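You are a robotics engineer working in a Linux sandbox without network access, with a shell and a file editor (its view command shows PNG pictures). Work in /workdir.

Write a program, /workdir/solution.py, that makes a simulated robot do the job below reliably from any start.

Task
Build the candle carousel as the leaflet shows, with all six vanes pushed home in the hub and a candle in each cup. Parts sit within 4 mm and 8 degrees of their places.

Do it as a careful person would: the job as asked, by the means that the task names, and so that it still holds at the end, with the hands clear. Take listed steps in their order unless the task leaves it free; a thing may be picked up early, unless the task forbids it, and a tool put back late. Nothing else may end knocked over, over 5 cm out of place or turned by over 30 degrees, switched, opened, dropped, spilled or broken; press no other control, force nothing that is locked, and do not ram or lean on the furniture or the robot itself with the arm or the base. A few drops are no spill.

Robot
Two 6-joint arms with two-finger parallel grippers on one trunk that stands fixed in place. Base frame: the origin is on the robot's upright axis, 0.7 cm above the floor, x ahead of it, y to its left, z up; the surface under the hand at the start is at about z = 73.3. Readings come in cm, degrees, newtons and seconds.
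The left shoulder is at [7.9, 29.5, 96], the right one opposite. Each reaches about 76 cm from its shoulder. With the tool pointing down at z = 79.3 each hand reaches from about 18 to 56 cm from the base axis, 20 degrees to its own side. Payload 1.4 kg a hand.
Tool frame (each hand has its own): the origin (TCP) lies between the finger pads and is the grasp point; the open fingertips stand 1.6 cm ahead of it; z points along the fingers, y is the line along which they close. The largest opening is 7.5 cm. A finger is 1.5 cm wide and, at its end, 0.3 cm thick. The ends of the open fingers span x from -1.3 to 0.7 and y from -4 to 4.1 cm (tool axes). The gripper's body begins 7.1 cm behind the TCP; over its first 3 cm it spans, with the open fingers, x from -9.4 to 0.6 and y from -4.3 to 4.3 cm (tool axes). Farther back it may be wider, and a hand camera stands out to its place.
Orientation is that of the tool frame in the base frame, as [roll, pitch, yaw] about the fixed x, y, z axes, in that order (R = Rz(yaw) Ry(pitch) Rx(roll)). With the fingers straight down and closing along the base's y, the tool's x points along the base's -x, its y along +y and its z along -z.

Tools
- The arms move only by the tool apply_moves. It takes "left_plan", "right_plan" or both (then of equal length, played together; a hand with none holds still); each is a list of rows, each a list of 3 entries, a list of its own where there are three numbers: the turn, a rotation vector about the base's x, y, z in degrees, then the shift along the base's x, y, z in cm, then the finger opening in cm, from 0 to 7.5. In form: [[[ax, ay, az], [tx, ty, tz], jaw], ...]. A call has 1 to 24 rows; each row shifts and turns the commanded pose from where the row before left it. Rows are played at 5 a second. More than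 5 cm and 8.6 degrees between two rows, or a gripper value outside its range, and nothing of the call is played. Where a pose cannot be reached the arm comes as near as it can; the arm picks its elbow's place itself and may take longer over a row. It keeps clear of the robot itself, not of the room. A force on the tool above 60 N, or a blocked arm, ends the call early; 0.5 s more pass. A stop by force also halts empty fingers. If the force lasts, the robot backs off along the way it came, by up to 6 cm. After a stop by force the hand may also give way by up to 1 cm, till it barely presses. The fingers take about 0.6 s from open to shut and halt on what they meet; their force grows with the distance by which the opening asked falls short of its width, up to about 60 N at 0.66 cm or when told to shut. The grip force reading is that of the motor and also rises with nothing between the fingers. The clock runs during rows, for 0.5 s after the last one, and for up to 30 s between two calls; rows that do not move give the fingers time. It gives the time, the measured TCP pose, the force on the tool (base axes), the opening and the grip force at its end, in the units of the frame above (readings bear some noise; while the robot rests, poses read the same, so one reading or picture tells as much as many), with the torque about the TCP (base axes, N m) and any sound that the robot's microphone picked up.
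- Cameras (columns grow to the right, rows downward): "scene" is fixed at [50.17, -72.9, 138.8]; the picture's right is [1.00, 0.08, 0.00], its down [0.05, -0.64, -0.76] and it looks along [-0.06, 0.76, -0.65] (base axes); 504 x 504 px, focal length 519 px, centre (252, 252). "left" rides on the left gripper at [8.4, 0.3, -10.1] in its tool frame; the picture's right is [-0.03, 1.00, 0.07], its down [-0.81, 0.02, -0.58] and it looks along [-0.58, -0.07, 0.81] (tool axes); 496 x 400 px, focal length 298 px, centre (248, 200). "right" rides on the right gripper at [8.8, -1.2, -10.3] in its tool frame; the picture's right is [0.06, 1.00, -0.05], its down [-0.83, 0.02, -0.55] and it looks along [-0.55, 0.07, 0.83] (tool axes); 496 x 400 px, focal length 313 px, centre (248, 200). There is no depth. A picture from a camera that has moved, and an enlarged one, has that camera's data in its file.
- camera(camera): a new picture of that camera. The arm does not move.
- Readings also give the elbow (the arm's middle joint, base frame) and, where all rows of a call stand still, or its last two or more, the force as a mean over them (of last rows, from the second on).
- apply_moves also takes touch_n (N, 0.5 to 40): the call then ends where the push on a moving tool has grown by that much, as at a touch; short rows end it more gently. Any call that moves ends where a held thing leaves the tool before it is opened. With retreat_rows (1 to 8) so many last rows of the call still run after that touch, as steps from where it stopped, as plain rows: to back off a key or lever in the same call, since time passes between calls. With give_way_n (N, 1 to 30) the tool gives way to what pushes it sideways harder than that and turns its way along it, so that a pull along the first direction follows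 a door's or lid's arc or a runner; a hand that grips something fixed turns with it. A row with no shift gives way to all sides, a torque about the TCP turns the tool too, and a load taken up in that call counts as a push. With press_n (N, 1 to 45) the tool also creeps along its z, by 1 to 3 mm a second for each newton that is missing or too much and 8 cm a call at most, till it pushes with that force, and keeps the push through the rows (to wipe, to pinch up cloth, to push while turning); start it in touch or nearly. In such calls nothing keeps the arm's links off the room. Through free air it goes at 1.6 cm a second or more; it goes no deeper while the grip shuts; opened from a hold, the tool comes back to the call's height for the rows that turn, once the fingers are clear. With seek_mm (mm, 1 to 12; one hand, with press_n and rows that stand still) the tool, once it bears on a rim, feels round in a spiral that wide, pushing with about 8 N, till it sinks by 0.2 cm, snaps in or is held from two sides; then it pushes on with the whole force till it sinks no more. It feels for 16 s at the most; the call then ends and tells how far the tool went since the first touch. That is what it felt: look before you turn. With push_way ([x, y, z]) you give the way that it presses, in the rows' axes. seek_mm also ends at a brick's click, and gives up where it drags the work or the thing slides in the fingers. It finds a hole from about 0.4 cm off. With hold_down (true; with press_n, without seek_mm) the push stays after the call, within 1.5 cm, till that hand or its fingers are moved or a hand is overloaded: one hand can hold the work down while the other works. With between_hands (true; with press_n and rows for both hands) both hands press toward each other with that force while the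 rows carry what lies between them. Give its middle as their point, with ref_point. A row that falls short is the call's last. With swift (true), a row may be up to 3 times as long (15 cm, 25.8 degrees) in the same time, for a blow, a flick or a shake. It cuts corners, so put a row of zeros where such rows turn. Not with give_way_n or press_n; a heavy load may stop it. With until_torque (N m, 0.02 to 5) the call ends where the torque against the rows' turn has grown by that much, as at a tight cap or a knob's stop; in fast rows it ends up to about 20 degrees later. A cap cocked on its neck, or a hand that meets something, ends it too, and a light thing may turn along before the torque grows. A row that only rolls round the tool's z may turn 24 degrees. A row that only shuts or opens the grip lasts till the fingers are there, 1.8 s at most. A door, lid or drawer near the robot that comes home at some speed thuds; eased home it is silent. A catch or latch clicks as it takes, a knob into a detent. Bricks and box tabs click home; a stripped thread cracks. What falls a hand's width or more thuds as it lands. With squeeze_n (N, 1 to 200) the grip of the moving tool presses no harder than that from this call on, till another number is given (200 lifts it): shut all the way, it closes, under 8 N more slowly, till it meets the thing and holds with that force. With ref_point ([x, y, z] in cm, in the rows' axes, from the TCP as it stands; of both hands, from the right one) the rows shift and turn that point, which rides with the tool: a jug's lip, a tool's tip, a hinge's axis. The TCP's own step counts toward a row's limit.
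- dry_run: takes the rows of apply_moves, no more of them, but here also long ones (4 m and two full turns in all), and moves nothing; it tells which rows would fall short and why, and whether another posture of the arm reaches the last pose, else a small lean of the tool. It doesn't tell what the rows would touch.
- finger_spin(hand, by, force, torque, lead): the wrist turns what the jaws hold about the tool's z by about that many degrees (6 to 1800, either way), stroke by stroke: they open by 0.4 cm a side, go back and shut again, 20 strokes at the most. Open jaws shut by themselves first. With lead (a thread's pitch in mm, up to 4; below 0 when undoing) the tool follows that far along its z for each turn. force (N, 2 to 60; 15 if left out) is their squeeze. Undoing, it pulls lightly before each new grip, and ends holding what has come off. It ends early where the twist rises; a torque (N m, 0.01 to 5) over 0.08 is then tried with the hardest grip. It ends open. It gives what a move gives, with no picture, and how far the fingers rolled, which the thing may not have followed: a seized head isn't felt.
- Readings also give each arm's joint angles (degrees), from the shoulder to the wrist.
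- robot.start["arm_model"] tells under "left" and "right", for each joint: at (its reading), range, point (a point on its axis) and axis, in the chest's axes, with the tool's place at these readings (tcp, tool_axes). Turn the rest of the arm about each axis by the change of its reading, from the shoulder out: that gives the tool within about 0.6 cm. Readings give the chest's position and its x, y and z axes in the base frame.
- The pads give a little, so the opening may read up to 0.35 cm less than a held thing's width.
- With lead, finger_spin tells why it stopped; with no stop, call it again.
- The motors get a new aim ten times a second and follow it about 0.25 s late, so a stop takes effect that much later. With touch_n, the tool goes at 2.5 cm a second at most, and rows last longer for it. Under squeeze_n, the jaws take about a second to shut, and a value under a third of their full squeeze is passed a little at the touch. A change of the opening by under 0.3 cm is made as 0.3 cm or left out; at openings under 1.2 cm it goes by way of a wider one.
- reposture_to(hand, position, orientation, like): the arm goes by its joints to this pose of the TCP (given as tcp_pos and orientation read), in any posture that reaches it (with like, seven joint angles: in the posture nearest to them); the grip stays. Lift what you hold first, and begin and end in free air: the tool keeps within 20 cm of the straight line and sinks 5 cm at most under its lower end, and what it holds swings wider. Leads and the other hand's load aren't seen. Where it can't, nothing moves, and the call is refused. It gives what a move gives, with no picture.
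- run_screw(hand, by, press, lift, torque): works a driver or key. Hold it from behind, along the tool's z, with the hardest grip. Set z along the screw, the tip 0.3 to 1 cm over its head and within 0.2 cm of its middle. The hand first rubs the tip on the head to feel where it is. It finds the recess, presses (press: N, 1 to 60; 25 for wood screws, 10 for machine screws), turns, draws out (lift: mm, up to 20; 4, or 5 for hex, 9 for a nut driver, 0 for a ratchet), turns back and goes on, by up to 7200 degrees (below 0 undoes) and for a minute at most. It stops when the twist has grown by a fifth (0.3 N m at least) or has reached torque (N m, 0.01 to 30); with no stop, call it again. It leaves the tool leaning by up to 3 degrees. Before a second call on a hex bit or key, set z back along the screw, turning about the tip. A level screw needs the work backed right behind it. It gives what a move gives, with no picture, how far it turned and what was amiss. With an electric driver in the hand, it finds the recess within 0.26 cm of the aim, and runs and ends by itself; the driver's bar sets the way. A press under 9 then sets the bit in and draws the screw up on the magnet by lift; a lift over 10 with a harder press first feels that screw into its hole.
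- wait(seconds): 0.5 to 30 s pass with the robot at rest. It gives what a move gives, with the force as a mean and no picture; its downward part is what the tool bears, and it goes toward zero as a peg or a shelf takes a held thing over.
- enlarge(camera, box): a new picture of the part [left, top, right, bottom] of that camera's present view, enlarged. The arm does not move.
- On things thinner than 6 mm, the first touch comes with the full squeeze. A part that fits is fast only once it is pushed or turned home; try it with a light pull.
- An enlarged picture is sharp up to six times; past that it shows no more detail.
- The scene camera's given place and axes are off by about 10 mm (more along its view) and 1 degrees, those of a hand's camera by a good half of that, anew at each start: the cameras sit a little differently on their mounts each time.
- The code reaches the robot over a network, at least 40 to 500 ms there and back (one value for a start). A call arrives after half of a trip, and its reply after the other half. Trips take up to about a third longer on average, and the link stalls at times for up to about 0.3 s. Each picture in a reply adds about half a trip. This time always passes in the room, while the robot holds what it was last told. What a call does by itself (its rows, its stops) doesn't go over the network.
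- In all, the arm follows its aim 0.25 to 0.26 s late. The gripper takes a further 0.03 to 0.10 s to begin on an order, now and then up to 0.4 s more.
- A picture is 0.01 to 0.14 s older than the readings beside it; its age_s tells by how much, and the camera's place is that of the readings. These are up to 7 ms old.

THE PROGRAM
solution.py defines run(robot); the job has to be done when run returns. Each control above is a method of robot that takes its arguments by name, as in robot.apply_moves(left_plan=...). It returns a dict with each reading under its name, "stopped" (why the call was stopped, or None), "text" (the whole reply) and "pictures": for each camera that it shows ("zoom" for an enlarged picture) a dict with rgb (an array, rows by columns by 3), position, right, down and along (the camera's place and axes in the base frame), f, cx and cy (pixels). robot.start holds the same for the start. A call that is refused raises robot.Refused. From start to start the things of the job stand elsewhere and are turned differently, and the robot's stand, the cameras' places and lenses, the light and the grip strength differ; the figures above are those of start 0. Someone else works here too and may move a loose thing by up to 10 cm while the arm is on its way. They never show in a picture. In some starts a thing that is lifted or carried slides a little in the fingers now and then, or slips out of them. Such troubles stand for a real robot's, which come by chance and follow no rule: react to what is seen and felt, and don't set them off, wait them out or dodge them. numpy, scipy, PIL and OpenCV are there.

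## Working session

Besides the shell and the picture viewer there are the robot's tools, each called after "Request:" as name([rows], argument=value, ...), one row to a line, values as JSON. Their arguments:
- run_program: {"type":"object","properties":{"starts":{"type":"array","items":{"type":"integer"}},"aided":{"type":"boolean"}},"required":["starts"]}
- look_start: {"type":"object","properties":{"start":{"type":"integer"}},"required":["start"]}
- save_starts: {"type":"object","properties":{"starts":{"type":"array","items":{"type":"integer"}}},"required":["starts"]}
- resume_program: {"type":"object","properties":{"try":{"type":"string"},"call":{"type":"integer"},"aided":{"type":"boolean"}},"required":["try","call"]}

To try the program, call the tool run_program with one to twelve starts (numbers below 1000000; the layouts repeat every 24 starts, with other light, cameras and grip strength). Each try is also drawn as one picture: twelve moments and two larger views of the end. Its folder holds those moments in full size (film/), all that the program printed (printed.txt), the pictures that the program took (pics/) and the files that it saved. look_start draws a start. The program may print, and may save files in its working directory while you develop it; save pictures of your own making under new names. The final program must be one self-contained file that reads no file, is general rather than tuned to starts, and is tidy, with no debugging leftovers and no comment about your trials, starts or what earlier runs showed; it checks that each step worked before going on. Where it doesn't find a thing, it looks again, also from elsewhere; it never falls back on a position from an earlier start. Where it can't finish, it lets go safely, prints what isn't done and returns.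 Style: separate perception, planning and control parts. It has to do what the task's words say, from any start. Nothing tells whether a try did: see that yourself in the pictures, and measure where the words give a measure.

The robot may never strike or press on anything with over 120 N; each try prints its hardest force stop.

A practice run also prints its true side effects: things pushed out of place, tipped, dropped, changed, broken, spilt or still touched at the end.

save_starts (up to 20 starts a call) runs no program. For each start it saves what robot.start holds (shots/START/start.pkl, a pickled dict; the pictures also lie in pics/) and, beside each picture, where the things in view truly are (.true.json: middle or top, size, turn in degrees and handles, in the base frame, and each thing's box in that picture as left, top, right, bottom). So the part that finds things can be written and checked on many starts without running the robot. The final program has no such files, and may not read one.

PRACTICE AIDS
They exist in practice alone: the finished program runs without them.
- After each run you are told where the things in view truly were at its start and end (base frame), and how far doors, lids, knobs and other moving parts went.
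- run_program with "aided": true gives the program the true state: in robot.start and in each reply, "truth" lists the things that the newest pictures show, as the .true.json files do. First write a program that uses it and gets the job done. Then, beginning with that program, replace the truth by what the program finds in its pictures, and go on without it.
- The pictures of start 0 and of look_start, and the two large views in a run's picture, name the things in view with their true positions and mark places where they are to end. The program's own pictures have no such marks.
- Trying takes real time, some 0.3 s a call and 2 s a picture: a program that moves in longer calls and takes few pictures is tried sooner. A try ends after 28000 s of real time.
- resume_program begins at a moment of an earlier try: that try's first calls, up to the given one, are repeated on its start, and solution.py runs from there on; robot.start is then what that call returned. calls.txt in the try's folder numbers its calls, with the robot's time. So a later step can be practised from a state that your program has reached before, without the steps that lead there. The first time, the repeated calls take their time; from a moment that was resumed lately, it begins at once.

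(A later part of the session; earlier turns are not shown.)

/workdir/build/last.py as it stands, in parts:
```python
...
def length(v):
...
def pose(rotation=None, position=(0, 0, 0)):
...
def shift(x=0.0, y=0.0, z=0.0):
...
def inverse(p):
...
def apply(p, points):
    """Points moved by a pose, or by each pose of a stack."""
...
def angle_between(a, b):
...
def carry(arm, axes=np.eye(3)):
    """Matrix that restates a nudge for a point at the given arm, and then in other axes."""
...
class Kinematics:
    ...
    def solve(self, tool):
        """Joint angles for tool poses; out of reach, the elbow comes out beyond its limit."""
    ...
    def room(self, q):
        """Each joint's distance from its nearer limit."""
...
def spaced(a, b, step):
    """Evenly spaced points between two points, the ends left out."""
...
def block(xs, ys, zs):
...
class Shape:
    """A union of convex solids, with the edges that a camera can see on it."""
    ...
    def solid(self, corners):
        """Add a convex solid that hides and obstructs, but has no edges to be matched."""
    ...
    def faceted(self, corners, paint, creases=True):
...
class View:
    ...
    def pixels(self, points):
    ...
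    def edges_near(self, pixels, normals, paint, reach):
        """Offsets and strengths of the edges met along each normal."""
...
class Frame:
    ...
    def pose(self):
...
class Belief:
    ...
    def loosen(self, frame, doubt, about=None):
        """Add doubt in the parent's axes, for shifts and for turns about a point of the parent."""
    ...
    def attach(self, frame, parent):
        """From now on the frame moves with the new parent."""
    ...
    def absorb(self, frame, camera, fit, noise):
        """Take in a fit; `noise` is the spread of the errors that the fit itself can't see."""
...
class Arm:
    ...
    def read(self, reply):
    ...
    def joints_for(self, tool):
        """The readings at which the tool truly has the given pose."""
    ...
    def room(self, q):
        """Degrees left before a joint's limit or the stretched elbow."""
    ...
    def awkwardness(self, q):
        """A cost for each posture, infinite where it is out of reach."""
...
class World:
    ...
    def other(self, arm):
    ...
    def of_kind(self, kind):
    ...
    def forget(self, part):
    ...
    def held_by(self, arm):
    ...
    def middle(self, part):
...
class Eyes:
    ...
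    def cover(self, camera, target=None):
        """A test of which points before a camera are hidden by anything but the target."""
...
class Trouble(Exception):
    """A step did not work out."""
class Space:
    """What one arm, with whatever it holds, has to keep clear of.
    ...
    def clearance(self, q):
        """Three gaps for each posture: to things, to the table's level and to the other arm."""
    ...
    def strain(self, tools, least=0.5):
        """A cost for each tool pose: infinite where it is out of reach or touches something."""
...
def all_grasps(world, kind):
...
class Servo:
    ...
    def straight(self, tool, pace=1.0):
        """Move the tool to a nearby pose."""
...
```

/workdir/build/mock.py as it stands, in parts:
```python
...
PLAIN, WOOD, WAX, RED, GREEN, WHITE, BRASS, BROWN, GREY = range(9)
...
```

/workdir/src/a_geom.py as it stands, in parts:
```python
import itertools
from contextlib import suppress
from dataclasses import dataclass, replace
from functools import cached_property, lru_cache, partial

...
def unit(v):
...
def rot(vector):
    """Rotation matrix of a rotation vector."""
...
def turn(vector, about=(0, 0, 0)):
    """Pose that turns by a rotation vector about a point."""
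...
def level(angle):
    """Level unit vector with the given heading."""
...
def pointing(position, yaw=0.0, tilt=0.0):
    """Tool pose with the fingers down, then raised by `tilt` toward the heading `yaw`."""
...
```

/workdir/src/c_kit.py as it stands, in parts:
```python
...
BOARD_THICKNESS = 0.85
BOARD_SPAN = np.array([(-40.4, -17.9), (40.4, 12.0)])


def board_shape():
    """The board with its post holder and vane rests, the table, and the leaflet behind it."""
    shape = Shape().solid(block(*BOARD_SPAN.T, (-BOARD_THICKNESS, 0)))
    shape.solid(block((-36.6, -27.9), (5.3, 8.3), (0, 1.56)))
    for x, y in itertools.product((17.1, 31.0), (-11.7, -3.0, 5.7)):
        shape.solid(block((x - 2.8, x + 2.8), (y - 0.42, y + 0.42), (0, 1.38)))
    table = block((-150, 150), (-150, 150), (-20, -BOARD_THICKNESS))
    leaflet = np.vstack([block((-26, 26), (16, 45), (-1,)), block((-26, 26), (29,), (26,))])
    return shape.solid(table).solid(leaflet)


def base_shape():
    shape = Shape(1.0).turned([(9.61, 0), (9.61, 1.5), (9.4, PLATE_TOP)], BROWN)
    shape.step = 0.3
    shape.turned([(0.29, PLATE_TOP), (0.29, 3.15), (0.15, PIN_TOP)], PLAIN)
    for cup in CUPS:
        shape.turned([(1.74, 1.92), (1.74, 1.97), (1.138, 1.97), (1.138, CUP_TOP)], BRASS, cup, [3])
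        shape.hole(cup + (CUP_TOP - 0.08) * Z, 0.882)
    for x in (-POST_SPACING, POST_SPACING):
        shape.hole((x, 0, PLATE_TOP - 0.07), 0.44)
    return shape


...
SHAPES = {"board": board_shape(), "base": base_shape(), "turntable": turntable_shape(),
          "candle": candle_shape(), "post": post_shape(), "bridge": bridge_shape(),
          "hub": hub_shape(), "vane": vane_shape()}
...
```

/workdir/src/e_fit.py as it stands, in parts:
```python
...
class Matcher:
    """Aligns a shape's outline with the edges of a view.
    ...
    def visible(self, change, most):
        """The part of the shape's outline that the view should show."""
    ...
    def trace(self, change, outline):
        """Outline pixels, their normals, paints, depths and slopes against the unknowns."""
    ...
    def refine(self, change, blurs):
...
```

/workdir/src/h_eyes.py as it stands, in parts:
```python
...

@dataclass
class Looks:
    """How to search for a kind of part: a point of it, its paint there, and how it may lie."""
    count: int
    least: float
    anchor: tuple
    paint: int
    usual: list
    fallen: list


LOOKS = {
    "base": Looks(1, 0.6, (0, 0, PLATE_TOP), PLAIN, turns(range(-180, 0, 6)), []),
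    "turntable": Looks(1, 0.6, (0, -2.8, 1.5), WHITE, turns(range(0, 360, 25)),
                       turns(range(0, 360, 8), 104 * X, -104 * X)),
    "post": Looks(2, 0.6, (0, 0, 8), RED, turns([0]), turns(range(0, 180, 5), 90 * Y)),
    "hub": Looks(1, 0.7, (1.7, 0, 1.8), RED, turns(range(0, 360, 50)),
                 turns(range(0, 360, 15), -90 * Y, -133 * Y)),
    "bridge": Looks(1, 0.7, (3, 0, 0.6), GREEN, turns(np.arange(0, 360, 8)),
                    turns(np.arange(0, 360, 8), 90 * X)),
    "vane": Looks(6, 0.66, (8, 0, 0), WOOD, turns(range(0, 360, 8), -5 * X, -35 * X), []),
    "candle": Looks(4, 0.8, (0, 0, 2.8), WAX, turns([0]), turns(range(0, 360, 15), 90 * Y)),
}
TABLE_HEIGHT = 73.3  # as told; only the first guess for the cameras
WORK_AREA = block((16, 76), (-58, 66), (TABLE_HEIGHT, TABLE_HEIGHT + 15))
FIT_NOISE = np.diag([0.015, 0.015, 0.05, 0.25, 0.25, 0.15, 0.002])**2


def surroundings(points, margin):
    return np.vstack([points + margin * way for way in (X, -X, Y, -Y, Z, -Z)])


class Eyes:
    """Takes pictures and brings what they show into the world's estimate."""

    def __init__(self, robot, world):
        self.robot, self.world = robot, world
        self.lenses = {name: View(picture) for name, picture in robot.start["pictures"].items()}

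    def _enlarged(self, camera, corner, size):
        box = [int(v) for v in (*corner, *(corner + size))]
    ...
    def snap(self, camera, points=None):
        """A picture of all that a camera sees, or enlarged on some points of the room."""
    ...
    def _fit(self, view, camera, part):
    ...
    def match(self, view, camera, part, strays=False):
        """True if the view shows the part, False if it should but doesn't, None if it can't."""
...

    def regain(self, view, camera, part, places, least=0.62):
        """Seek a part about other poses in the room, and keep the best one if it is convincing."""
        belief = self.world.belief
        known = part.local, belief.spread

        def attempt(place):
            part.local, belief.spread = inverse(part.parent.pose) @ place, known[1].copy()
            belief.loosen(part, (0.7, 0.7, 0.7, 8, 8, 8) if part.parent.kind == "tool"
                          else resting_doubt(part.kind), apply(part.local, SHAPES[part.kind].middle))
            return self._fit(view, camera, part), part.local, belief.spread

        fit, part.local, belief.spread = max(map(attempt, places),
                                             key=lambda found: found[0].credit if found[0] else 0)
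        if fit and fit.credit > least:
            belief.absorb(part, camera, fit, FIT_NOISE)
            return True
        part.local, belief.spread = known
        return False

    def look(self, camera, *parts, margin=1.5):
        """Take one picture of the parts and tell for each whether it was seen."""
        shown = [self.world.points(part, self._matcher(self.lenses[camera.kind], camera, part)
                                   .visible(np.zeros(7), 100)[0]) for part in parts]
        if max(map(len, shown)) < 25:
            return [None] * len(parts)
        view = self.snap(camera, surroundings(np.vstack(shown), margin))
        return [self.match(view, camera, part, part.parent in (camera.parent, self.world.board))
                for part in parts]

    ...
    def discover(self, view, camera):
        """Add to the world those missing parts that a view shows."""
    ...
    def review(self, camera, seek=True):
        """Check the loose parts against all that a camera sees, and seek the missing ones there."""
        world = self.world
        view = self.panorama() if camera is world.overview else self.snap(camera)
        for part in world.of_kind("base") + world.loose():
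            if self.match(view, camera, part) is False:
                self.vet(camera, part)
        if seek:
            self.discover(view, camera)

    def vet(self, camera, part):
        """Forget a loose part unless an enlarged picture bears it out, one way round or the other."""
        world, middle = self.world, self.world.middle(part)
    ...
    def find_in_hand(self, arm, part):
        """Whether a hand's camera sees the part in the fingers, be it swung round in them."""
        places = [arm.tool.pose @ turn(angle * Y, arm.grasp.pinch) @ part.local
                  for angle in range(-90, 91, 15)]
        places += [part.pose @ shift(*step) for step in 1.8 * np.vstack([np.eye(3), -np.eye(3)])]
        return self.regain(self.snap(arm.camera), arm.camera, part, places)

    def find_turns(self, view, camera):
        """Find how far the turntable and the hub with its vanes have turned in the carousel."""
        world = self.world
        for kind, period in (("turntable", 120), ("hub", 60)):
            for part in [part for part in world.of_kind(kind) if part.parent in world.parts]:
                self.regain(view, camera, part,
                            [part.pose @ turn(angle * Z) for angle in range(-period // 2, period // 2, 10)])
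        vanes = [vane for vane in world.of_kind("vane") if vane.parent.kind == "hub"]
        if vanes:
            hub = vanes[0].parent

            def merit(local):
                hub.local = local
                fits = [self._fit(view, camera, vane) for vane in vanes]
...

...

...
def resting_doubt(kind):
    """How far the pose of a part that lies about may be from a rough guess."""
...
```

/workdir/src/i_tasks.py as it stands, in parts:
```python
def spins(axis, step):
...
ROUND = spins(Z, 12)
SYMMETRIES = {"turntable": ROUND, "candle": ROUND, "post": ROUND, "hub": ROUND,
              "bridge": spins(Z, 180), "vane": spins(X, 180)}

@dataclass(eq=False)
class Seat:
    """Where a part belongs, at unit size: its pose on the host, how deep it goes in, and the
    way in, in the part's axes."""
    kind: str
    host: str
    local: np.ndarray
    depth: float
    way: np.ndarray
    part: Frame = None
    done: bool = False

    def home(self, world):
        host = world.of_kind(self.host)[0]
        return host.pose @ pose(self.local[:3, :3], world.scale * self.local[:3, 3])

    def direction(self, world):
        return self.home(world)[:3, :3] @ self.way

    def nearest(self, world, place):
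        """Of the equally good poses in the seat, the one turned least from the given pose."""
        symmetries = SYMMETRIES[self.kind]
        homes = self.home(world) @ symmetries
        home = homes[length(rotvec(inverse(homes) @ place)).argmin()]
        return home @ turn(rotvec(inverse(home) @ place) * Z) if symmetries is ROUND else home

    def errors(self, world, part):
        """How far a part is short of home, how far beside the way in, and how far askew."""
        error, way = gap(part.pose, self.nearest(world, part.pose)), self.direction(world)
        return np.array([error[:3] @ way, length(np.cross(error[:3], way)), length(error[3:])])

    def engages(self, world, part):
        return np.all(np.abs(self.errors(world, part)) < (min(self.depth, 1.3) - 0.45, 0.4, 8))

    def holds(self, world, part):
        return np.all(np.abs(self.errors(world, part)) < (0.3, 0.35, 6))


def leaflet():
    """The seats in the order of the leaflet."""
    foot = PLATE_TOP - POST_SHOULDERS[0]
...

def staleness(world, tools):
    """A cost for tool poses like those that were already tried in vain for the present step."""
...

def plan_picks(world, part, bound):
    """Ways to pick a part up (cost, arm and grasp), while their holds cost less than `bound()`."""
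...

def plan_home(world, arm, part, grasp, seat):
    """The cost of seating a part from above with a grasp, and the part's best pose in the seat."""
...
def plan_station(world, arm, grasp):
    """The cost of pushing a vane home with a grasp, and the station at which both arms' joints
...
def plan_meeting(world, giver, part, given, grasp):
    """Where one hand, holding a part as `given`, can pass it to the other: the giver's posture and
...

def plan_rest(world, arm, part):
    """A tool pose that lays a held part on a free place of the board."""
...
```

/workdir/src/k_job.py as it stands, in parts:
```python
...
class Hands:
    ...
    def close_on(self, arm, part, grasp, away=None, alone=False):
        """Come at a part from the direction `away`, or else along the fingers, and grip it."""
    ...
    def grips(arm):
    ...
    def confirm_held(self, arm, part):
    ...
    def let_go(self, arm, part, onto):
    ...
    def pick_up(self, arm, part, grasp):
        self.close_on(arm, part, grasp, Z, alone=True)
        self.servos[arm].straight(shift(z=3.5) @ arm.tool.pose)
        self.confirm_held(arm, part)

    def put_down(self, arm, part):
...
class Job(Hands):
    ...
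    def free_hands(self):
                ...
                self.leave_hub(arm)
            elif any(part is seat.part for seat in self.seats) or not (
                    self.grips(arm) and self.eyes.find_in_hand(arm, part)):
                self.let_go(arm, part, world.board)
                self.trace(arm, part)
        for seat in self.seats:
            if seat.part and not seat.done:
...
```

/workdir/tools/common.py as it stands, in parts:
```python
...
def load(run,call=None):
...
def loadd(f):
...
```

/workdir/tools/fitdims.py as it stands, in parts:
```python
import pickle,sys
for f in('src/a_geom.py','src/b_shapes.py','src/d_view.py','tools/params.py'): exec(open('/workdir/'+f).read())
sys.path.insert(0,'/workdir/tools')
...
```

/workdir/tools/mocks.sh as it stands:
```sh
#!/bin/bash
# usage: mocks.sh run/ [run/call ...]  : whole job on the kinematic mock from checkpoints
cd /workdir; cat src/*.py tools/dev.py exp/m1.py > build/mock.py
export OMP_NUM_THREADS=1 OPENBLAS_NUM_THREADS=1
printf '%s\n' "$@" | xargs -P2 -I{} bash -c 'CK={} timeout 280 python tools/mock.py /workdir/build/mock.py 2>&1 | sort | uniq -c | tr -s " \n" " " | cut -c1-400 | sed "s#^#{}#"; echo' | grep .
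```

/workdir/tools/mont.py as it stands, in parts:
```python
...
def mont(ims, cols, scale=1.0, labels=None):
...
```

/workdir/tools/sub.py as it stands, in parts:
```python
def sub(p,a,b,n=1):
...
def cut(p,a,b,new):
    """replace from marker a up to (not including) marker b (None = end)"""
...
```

```bash
cd /workdir; cat > /tmp/a.py <<'E'
exec(open('/workdir/tools/common.py').read())
ims=[]
for s,c in ((3,(62.3,-22.4,75.9)),(7,(54.9,-1.5,76.1)),(7,(66.5,-15.5,75.4)),(8,(66.2,-32.8,75.2))):
    e,v,cam=loadd('/workdir/runs/027_start%d/ck/disc0016.pkl'%s); j=load('027_start%d'%s); w=j.world
    p=min(w.of_kind('vane'),key=lambda p: length(w.middle(p)-c))
    u=v.pixels(apply(inverse(w.overview.pose),[w.middle(p)]))[0].astype(int)
    im=v.rgb[:,:,::-1].copy()
    b=SHAPES['board']; pts=np.vstack([spaced(a,bb,.5) for a,bb in (((-26,16,-1),(26,16,-1)),((26,16,-1),(26,29,26)),((26,16,-1),(26,45,-1)),((-40.4,12,0),(40.4,12,0)))])
    for a,bb in v.pixels(apply(inverse(w.overview.pose)@w.board.pose,pts*w.scale)).astype(int):
        if 0<=a<1008 and 0<=bb<1008: im[bb,a]=(0,0,255)
    x,y=np.clip(u-130,0,1008-260); ims.append(im[y:y+260,x:x+260])
    L=inverse(w.board.pose)@p.pose; print(s,'tenon',L[:3,3],'tip',apply(L,(11,0,0)),'roll',np.degrees(np.arctan2(L[2,1],L[2,2])))
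    for q in w.of_kind('vane'):
        if q is not p: w.forget(q)
    best=[]
    for g in all_grasps(w,'vane'):
        for arm in w.arms:
            T=p.pose@g.local; q=arm.joints_for(T); ok=(T[:,2,2]<0)&(abs(T[:,2,1])<.7)
            if ok.any():
                c_=Space(w,arm,g.opening,None).clearance(q[ok])[:,0]; r=arm.room(q[ok]); r2=arm.room(arm.joints_for(shift(z=5)@T[ok]))
                for k in range(ok.sum()): best.append((min(c_[k]*10,r[k],r2[k]),arm.side,g.hold.spot[0],g.pinch[2].round(2),'tilt %.0f side %.2f'%(angle_between(T[ok][k][:3,2],-Z),T[ok][k][2,1]),'gap %.2f room %.0f %.0f'%(c_[k],r[k],r2[k]),q[ok][k].round()))
    for b in sorted(best,key=lambda b:-b[0])[:3]: print('   ',*b[1:])
cv2.imwrite('/workdir/v/a.png',mont(ims,4,1.5))
E
timeout 500 python /tmp/a.py
```

```text
3 tenon [18.68  3.41  2.82] tip [14.62 13.12 -0.36] roll -21.165396117232604
    right 1.8 0.84 tilt 35 side -0.56 gap 0.55 room 9 6 [ 18.  74.  40.  55. -32. -15.]
    right 1.8 1.26 tilt 35 side -0.56 gap 0.79 room 8 5 [ 18.  75.  38.  56. -32. -14.]
    right 1.8 1.49 tilt 35 side -0.56 gap 0.81 room 8 5 [ 18.  75.  38.  57. -32. -14.]
7 tenon [12.38  9.31  0.57] tip [14.61 -1.46  0.69] roll -13.422518213418419
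    right 2.75 1.49 tilt 28 side 0.23 gap 0.21 room 9 5 [26. 72. 39. 42.  9. 16.]
    left 3.3 1.49 tilt 22 side -0.29 gap 0.18 room 9 4 [-28.  72.  39.  45.  -2. -49.]
    left 3.3 1.49 tilt 25 side -0.29 gap 0.15 room 15 12 [-29.  66.  52.  35.   2. -50.]
7 tenon [23.86 17.51 -0.25] tip [32.82 11.13  0.13] roll -29.631805972275696
    right 3.3 1.49 tilt 35 side -0.50 gap -0.11 room 6 4 [ 21.  78.  34.  35.  -9. -46.]
    right 3.3 1.49 tilt 37 side -0.50 gap -0.14 room 13 12 [ 19.  72.  48.  23.  -5. -47.]
    right 2.75 1.49 tilt 35 side -0.50 gap -0.13 room 3 -1 [ 21.  81.  27.  38.  -9. -45.]
8 tenon [28.35 13.13 -0.17] tip [39.33 13.62 -0.13] roll -39.66420050418968
    right 3.3 1.26 tilt 20 side -0.35 gap 0.03 room 15 13 [  5.  68.  51.  37.  -1. -87.]
    right 3.3 1.26 tilt 20 side 0.35 gap 0.03 room 11 9 [-5. 72. 43. 42.  2. 84.]
    right 2.75 1.26 tilt 20 side -0.35 gap 0.03 room 15 14 [  5.  68.  52.  37.  -1. -87.]
```

View /workdir/v/a.png

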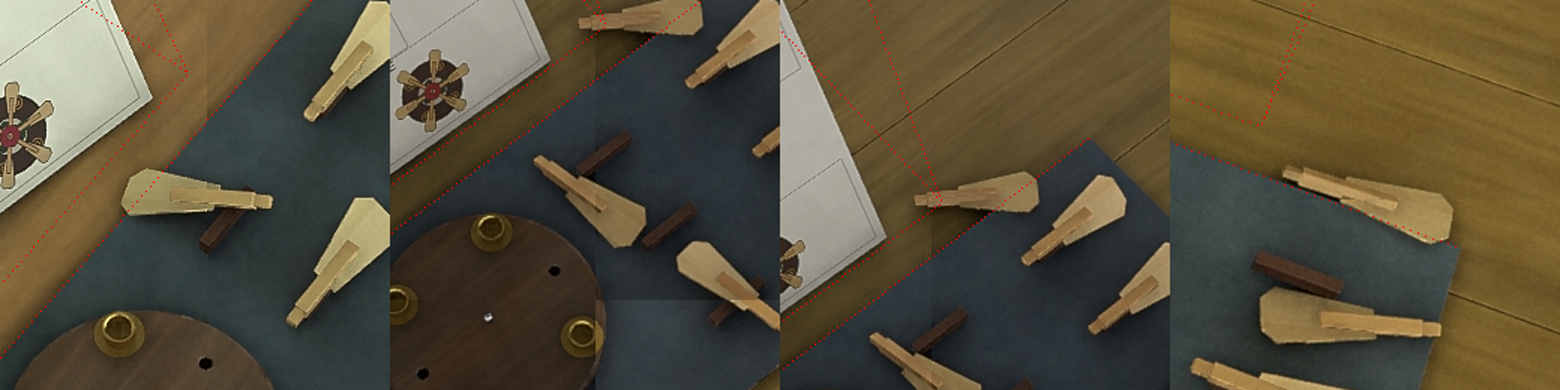

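```bash
cd /workdir; cat > /tmp/a.py <<'E'
exec(open('/workdir/tools/common.py').read())
from scipy.optimize import least_squares
ims=[]; R={}
for s in range(12):
    e,v,cam=loadd('/workdir/runs/027_start%d/ck/disc0016.pkl'%s); j=load('027_start%d'%s); w=j.world
    rel=inverse(w.overview.pose)@w.board.pose
    xx,yy=np.meshgrid(np.arange(-45,45,.2),np.arange(42,-24,-.2)); P=np.stack([xx,yy,0*xx-.85],-1)*w.scale
    px=v.pixels(P@rel[:3,:3].T+rel[:3,3]); im=cv2.remap(v.rgb[:,:,::-1],np.float32(px),None,1)
    for x in range(-40,41,10):
        for y in range(-20,41,10): cv2.circle(im,(int((x+45)*5),int((42-y)*5)),1,(0,0,255),-1)
    ims.append(im)
cv2.imwrite('/workdir/v/a.png',mont(ims,4,.88,list(range(12))))
E
timeout 500 python /tmp/a.py
```

```text
(no output)
```

View /workdir/v/a.png

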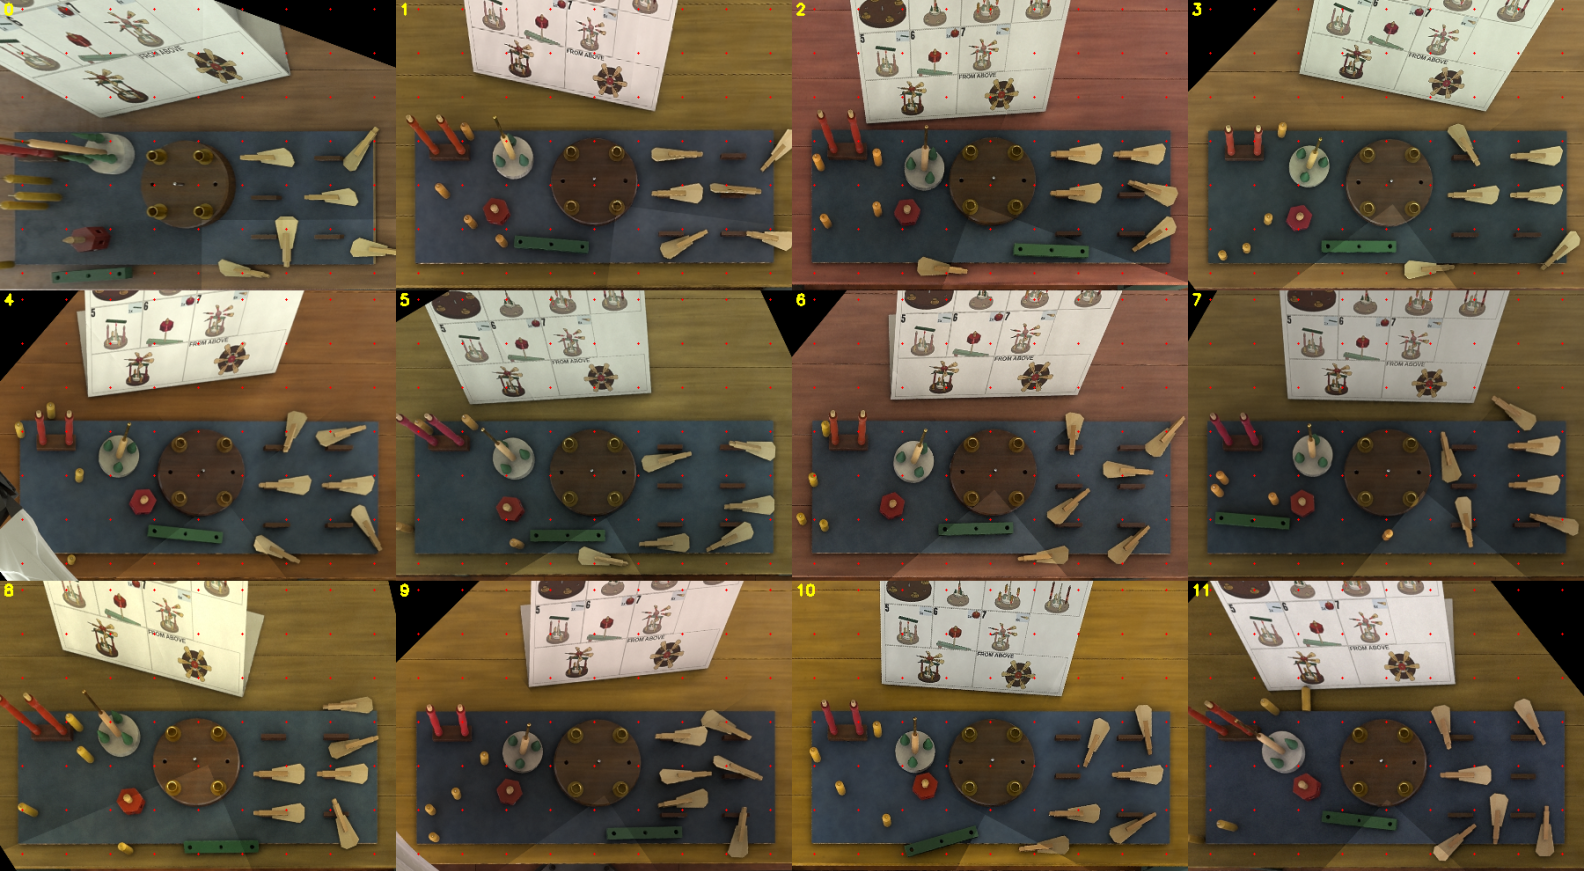

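```bash
cd /workdir; cat > /tmp/a.py <<'E'
exec(open('/workdir/tools/common.py').read())
from scipy.optimize import minimize
D=[]
for s in range(12):
    e,v,cam=loadd('/workdir/runs/027_start%d/ck/disc0016.pkl'%s); j=load('027_start%d'%s); w=j.world
    D.append((v,inverse(w.overview.pose)@w.board.pose,w.scale,j.eyes.cover(w.overview)))
    for f in sorted(glob.glob('/workdir/runs/027_start%d/ck/disc*.pkl'%s))[1:]:
        e,v,cam=loadd(f); w=e.world; D.append((v,inverse(cam.pose)@w.board.pose,w.scale,e.cover(cam)))
P=np.array([-40.4,40.4,-17.9,12.0,.85, -36.6,-27.9,5.3,8.3,1.56, 17.1,31.0,-11.7,-3.0,5.7,2.8,.42,1.38])
def shape(P):
    sh=Shape(1.5).faceted(block(P[:2],P[2:4],(-P[4],0)),PLAIN); sh.step=.5
    sh.faceted(block(P[5:7],P[7:9],(0,P[9])),BROWN,creases=False)
    for x,y in itertools.product(P[10:12],P[12:15]): sh.faceted(block((x-P[15],x+P[15]),(y-P[16],y+P[16]),(0,P[17])),BROWN,creases=False)
    return sh
def dP(P,pts):
    # derivative of outline points wrt parameters
    J=np.zeros((len(pts),3,len(P)))
    for i,p in enumerate(pts):
        near=lambda a,b: abs(a-b)<1e-4
        if near(p[0],P[0]) or near(p[0],P[1]) or near(p[1],P[2]) or near(p[1],P[3]):
            for k,ax in ((0,0),(1,0),(2,1),(3,1)): J[i,ax,k]=near(p[ax],P[k])
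            J[i,2,4]=-1.*near(p[2],-P[4])
        elif p[0]<0:
            for k,ax in ((5,0),(6,0),(7,1),(8,1),(9,2)): J[i,ax,k]=near(p[ax],P[k])
        else:
            a=10+abs(P[10:12]-p[0]).argmin(); b=12+abs(P[12:15]-p[1]).argmin(); J[i,0,a]=J[i,1,b]=1
            J[i,0,15]=np.sign(p[0]-P[a])*near(abs(p[0]-P[a]),P[15]); J[i,1,16]=np.sign(p[1]-P[b])*near(abs(p[1]-P[b]),P[16]); J[i,2,17]=near(p[2],P[17])
    return J
for it in range(4):
    sh=shape(P); H=np.eye(len(P))/.3**2; g=np.zeros(len(P)); qs=[]
    for n,(v,rel,sc,hid) in enumerate(D):
        root=np.zeros((7,7)); root[:6,:6]=carry(np.zeros(3),rel[:3,:3])*(.05,.05,.05,.3,.3,1); root[6,6]=.002
        m=Matcher(v,sh,rel,sc,root@root.T,hid); f=m.refine(np.zeros(7),(8,5,3))
        if not f or f.quality<.5: continue
        qs.append(f.quality); ch=np.r_[gap(rel,f.relative),0]; o=m.visible(ch,1500); px,nr,paint,dep,sl=m.trace(ch,o)
        off,st=v.edges_near(px,nr,paint,4); pull=st*np.exp(-.5*(off/1.5)**2); r=off[np.arange(len(px)),pull.argmax(1)]; wt=pull.max(1)/4
        A=np.einsum('ni,nik->nk',sl[:,:3]@f.relative[:3,:3]*sc,dP(P,o[0])); K=np.linalg.inv((sl.T*wt)@sl+m.stiffness); C=(A.T*wt)@sl
        H+=(A.T*wt)@A-C@K@C.T; g+=(A.T*wt)@r-C@K@((sl.T*wt)@r-m.stiffness@ch)
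    P=P+np.linalg.solve(H,g); print(len(qs),len(D),np.mean(qs).round(2),P)
E
timeout 500 python /tmp/a.py
```

```text
37 37 0.92 [-40.43  40.44 -17.8   12.05   0.6  -36.58 -27.92   5.27   8.34   1.56  17.13  31.1  -11.51  -2.84   5.81   2.8    0.41   1.37]
37 37 0.93 [-40.43  40.44 -17.8   12.05   0.54 -36.59 -27.92   5.26   8.34   1.55  17.13  31.1  -11.49  -2.83   5.82   2.8    0.41   1.37]
37 37 0.94 [-40.43  40.44 -17.8   12.05   0.51 -36.59 -27.92   5.26   8.34   1.55  17.13  31.1  -11.49  -2.83   5.82   2.8    0.41   1.37]
37 37 0.94 [-40.43  40.44 -17.8   12.05   0.49 -36.59 -27.92   5.26   8.34   1.55  17.13  31.1  -11.49  -2.83   5.82   2.8    0.41   1.37]
```

```bash
cd /workdir; python - <<'E'
exec(open('tools/sub.py').read())
cut('src/c_kit.py','BOARD_SPAN =','def base_shape','''

def board_shape():
    """The board with its post holder and vane rests, the table, and room for the leaflet."""
    shape = Shape(1.5).faceted(block((-40.44, 40.44), (-17.8, 12.05), (-BOARD_THICKNESS, 0)), PLAIN)
    shape.step = 0.6
    shape.faceted(block((-36.59, -27.92), (5.26, 8.34), (0, 1.55)), BROWN, creases=False)
    for at in block((17.13, 31.1), (-11.49, -2.83, 5.82), (0,)):
        shape.faceted(at + block((-2.8, 2.8), (-0.41, 0.41), (0, 1.37)), BROWN, creases=False)
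    table = block((-150, 150), (-150, 150), (-20, -BOARD_THICKNESS))
    leaflet = np.vstack([block((-31, 24), (18, 45), (4,)), block((-31, 24), (28,), (26,))])
    return shape.solid(table).solid(leaflet)


''')
sub('src/h_eyes.py','''        if seek:
            self.discover(view, camera)
''','''        if seek:
            self.discover(view, camera)
        if world.board:
            self.match(view, camera, world.board)
''')
sub('src/a_geom.py','import itertools\n','import heapq\nimport itertools\n')
cut('src/i_tasks.py','@dataclass(eq=False)\nclass Hold','def staleness','''@dataclass(eq=False)
class Hold:
    """A way to pinch a part: the spot, the width there, how far the fingertips may reach past it,
    and the tool's least, best and greatest tilt. Unless `facing` turns it, the tool comes from
    above and closes along y. A hold with `sides` of its own is not fit for seating the part."""
    spot: tuple
    width: float
    depths: tuple
    tilts: tuple
    cost: float = 0.0
    facing: np.ndarray = None
    sides: np.ndarray = None

    def grasps(self, kind, scale, plays=(2.2,)):
        least, best, most = self.tilts
        for depth, tilt in itertools.product(self.depths, range(least, most + 1, 5)):
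            pinch = np.array([0.1 - 0.36 * depth, 0, 1.68 - 0.93 * depth])
            local = (SYMMETRIES[kind] if self.sides is None else self.sides) @ (
                pose(self.facing, scale * np.array(self.spot)) @ pointing(0, 0, tilt) @ shift(*-pinch))
            cost = (self.cost + min(((tilt - best) / 30)**2, abs(tilt - best) / 30)
                    + 4 * (max(self.depths) - depth))
            for play in plays:
                yield Grasp(self, local, pinch, scale * self.width, play, cost + 2 * (2.2 / play - 1))


@dataclass(eq=False)
class Grasp:
    """The tool's pose in a part's frame (a stack of poses until one is chosen), the pinched point
    of the tool, the width there, and by how much more the fingers are open before."""
    hold: Hold
    local: np.ndarray
    pinch: np.ndarray
    width: float
    play: float
    cost: float

    @property
    def opening(self):
        return min(self.width + self.play, 7.5)


LOW = (0.2, 0.45, 0.9)
HOLDS = {
    "turntable": [Hold((0, 0, 15), 0.56, (1.2,), (-10, 20, 90)),
                  Hold((0, 0, 9), 1.44, (1.2,), (-110, 20, 110), 1)],
    "candle": [Hold((0, 0, 3.3), 1.74, (0.6, 1.2), (-60, 20, 70)),
               Hold((0, 0, 1), 1.74, (0.6,), (90, 180, 270), sides=ROUND)],
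    "post": [Hold((0, 0, 13), 1.64, (1.2,), (-10, 20, 90)),
             Hold((0, 0, 8), 1.6, (0.6, 1.2), (-100, 20, 100), 2)],
    "bridge": [*(Hold((x, 0, 0.55), 2.49, LOW[:2], (-10, 20, 45), cost)
                 for x, cost in ((0, 0), (-3.5, 1), (3.5, 2))),
               *(Hold((x, -0.4, 0.55), 1.15, (1.2,), (-20, 10, 40), 0, rot(90 * X) @ rot(yaw * Z))
                 for x in (-3.3, 3.3) for yaw in (0, 180))],
    "hub": [Hold((0, 0, 3.83), 1.56, (0.7,), (-100, 20, 100)),
            Hold((0, 0, 1.13), 5, (1.2,), (-180, 180, 180), 1, rot(30 * Z), spins(Z, 60))],
    "vane": [Hold((9.05, 0, 0), 0.12, (1.2,), (10, 15, 20), 0, rot(117 * X) @ rot(90 * Y)),
             *(Hold((x, 0, 0), 1.25, LOW, tilts, cost + abs(x - 2.75), rot(yaw * Z), spins(X, 15))
               for x in (2.75, 1.8, 3.3)
               for yaw, tilts, cost in ((180, (-25, 5, 40), 0), (0, (-20, 5, 60), 0.5)))],
}
# The mounted hub is steadied by two of its flats, between the vanes and near their plane.
STEADYING = Hold(1.05 * level(210) + 1.58 * Z, 5, (0.3,), (65, 65, 65), 0, rot(30 * Z), spins(Z, 60))
RELAY_COST = 4.0


''')
cut('src/i_tasks.py','def plan_picks','def plan_home','''def plan_pick(space, part, grasp):
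    """The cost of picking a part up with one of a stack of grasps, and the best of them."""
    arm, tools = space.arm, part.pose @ grasp.local
    cost = 12 * tools[:, 2, 1]**2 + arm.awkwardness(arm.joints_for(shift(z=5) @ tools)) / 4
    hopeful = cost < 5
    if not hopeful.any():
        return np.inf, grasp
    cost[hopeful] += space.strain(tools[hopeful], 0.2) + staleness(space.world, tools[hopeful])
    if part.kind == "vane":
        cost += 8 * (grasp.local[:, 1, 1] * grasp.local[:, 2, 1])**2  # across the stem's corners
    cost[~hopeful] = np.inf
    return cost.min(), replace(grasp, local=grasp.local[cost.argmin()])


''')
cut('src/i_tasks.py','@dataclass\nclass Fetch','def plan_rest','''@dataclass
class Fetch:
    """Which hand takes which part how, and the grasps with which the other is to take it over."""
    cost: float
    part: Frame
    arm: Arm
    grasp: Grasp
    relay: Grasp


def cheapest(options):
    """The best plan. Each option yields ever higher bounds on its cost, and at last its plan."""
    queue = [(next(option), n, option) for n, option in enumerate(options)]
    heapq.heapify(queue)
    while queue and np.isfinite(queue[0][0]):
        _, n, option = queue[0]
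        outcome = next(option)
        if not np.isscalar(outcome):
            return outcome
        heapq.heapreplace(queue, (outcome, n, option))
    return None


def plan_fetch(world, parts, seat):
    """The cheapest way to get one of the parts into a hand that can seat it."""
    holds = HOLDS[seat.kind]
    spaces = cache(lambda arm, opening: Space(world, arm, opening, None))
    picks = cache(lambda arm, part, grasp: plan_pick(spaces(arm, grasp.opening), part, grasp))

    def seating(arm, part, grasp):
        if seat.kind == "vane":
            return plan_station(world, arm, grasp)[0]
        return plan_home(world, arm, part, grasp, seat)[0]

    @cache
    def taking_over(arm, grasp):
        return seating(arm, parts[0], replace(grasp, local=grasp.local[0]))

    def option(part, arm, grasp, relay):
        cost = grasp.cost + (RELAY_COST + relay.cost if relay else 0)
        yield cost
        if relay:
            cost += taking_over(world.other(arm), relay)
            yield cost
        if part.parent is not arm.tool:
            more, grasp = picks(arm, part, grasp)
            cost += more
            yield cost
        if not relay:
            cost += seating(arm, part, grasp)
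        yield np.inf if relay and not plan_meeting(world, arm, part, grasp, relay) else cost
        yield Fetch(cost, part, arm, grasp, relay)

    starts = [(part, arm, replace(arm.grasp, local=inverse(part.local)))
              for part in parts for arm in world.arms if part.parent is arm.tool]
    starts = starts or itertools.product(parts, world.arms, [
        grasp for hold in holds for grasp in hold.grasps(seat.kind, world.scale, (2.2, 1.3, 0.7))])
    relays = [grasp for hold in holds if hold.sides is None and not seat.part
              for grasp in hold.grasps(seat.kind, world.scale) if grasp.cost < 3]
    plan = cheapest(option(*start, relay) for start in starts
                    for relay in relays + [None] * (start[2].hold.sides is None))
    if plan is None:
        raise Trouble(f"there is no way to grasp a {seat.kind}")
    return plan


''')
sub('src/a_geom.py','from functools import cached_property','from functools import cache, cached_property')
# in-hand search, approach direction, never drop a part that the fingers feel
sub('src/h_eyes.py','def regain(self, view, camera, part, places, least=0.62):','def regain(self, view, camera, part, places, least=0.62, enough=1.0):')
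cut('src/h_eyes.py','        known = part.local, belief.spread','    def look(','''        known, best = (part.local, belief.spread), (least, None, part.local, belief.spread)
        for place in places:
            if best[0] < enough:
                part.local, belief.spread = inverse(part.parent.pose) @ place, known[1].copy()
                belief.loosen(part, (0.7, 0.7, 0.7, 8, 8, 8) if part.parent.kind == "tool"
                              else resting_doubt(part.kind), apply(part.local, SHAPES[part.kind].middle))
                fit = self._fit(view, camera, part)
                if fit and fit.credit > best[0]:
                    best = fit.credit, fit, part.local, belief.spread
        _, fit, part.local, belief.spread = best
        if fit:
            belief.absorb(part, camera, fit, FIT_NOISE)
        return fit is not None

''')
sub('src/h_eyes.py','known, best = (part.local, belief.spread), (least, None, part.local, belief.spread)','spread, best = belief.spread, (least, None, part.local, belief.spread)')
sub('src/h_eyes.py','known[1].copy()','spread.copy()')
cut('src/h_eyes.py','        places = [arm.tool.pose @ turn(angle * Y','    def find_turns','''        swings = sorted(range(-90, 91, 15), key=abs)
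        places = [part.pose @ turn(angle * X) for angle in swings[:9] if part.kind == "vane"]
        places += [arm.tool.pose @ turn(angle * Y, arm.grasp.pinch) @ part.local for angle in swings]
        places += [part.pose @ shift(*step) for step in surroundings(np.zeros(3), 1.8)]
        return self.regain(self.snap(arm.camera), arm.camera, part, places, enough=0.85)

''')
sub('src/k_job.py','''        self.close_on(arm, part, grasp, Z, alone=True)
        self.servos[arm].straight(shift(z=3.5) @ arm.tool.pose)
        self.confirm_held(arm, part)
''','''        closing = (part.pose @ grasp.local)[:3, 1]
        self.close_on(arm, part, grasp, unit(Z - closing[2] * closing), alone=True)
        self.servos[arm].straight(shift(z=3.5) @ arm.tool.pose)
        if not (self.grips(arm) and self.eyes.find_in_hand(arm, part)):
            self.confirm_held(arm, part)
''')
sub('src/k_job.py','''            elif any(part is seat.part for seat in self.seats) or not (
                    self.grips(arm) and self.eyes.find_in_hand(arm, part)):
                self.let_go(arm, part, world.board)
                self.trace(arm, part)
''','''            elif any(part is seat.part for seat in self.seats) or not self.grips(arm):
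                self.let_go(arm, part, world.board)
                self.trace(arm, part)
            else:
                part.astray = not self.eyes.find_in_hand(arm, part)
        for arm in world.arms:
            if world.held_by(arm) and world.held_by(arm).astray:
                self.put_down(arm, world.held_by(arm))
''')
E
cat > /tmp/a.py <<'E'
exec(open('/workdir/tools/common.py').read())
j=load('027_start6'); w=j.world; S=j.seats
t=w.of_kind('turntable')[0]; t.local=inverse(w.board.pose)@S[0].home(w); w.belief.attach(t,w.base)
c=w.of_kind('candle')[0]
for seat in S[1:5]:
    print(seat.home(w)[:3,3])
    for arm in w.arms:
        print('  ',arm.side,np.array([plan_home(w,arm,c,replace(g,local=g.local[0]),seat)[0] for g in HOLDS['candle'][0].grasps('candle',w.scale)][27::2]).round(1))
E
timeout 300 python /tmp/a.py;  time tools/mocks.sh 027_start{3,7,8}/
```

```text
[55.96 -4.91 75.84]
   left [inf inf inf inf inf inf inf inf inf inf inf 4.5 inf inf]
   right [inf inf 1.5 2.4 inf inf inf inf 2.3 1.2 1.2 1.1 2.4 inf]
[55.26  4.97 75.84]
   left [inf 2.6 2.  2.1 2.6 3.5 inf inf 0.8 1.2 1.1 1.  0.6 inf]
   right [inf 7.1 inf inf inf inf inf inf inf inf inf 3.2 2.6 inf]
[44.17 -5.74 75.87]
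   left [3.4 1.4 1.1 0.8 0.8 1.9 3.2 2.2 0.8 1.1 1.  1.  0.6 inf]
   right [inf 1.2 0.8 0.6 0.6 0.6 0.5 0.6 0.8 1.1 1.1 1.  0.8 inf]
[43.47  4.13 75.87]
   left [3.2 1.1 0.8 0.6 0.6 0.5 0.5 0.7 0.8 1.1 1.  1.  0.6 inf]
   right [inf 1.4 1.2 0.8 1.  inf 5.  0.5 0.8 1.1 1.1 1.  0.6 inf]
027_start3/ 1 built 1 rows 5075 pics 343 
027_start7/ 1 built 1 rows 5246 pics 347 
027_start8/ 1 built 1 rows 5174 pics 332 
real	1m19.915s
user	2m5.402s
sys	0m1.421s
```

```bash
cd /workdir && ls && wc -l src/*.py
```

```text
build
exp
pics
runs
shots
solution.py
src
start0
tools
v
   191 src/a_geom.py
   134 src/b_shapes.py
   132 src/c_kit.py
    86 src/d_view.py
   140 src/e_fit.py
   106 src/f_belief.py
   145 src/g_world.py
   315 src/h_eyes.py
   128 src/i_plan.py
   322 src/i_tasks.py
   131 src/j_drive.py
   564 src/k_job.py
  2394 total
```

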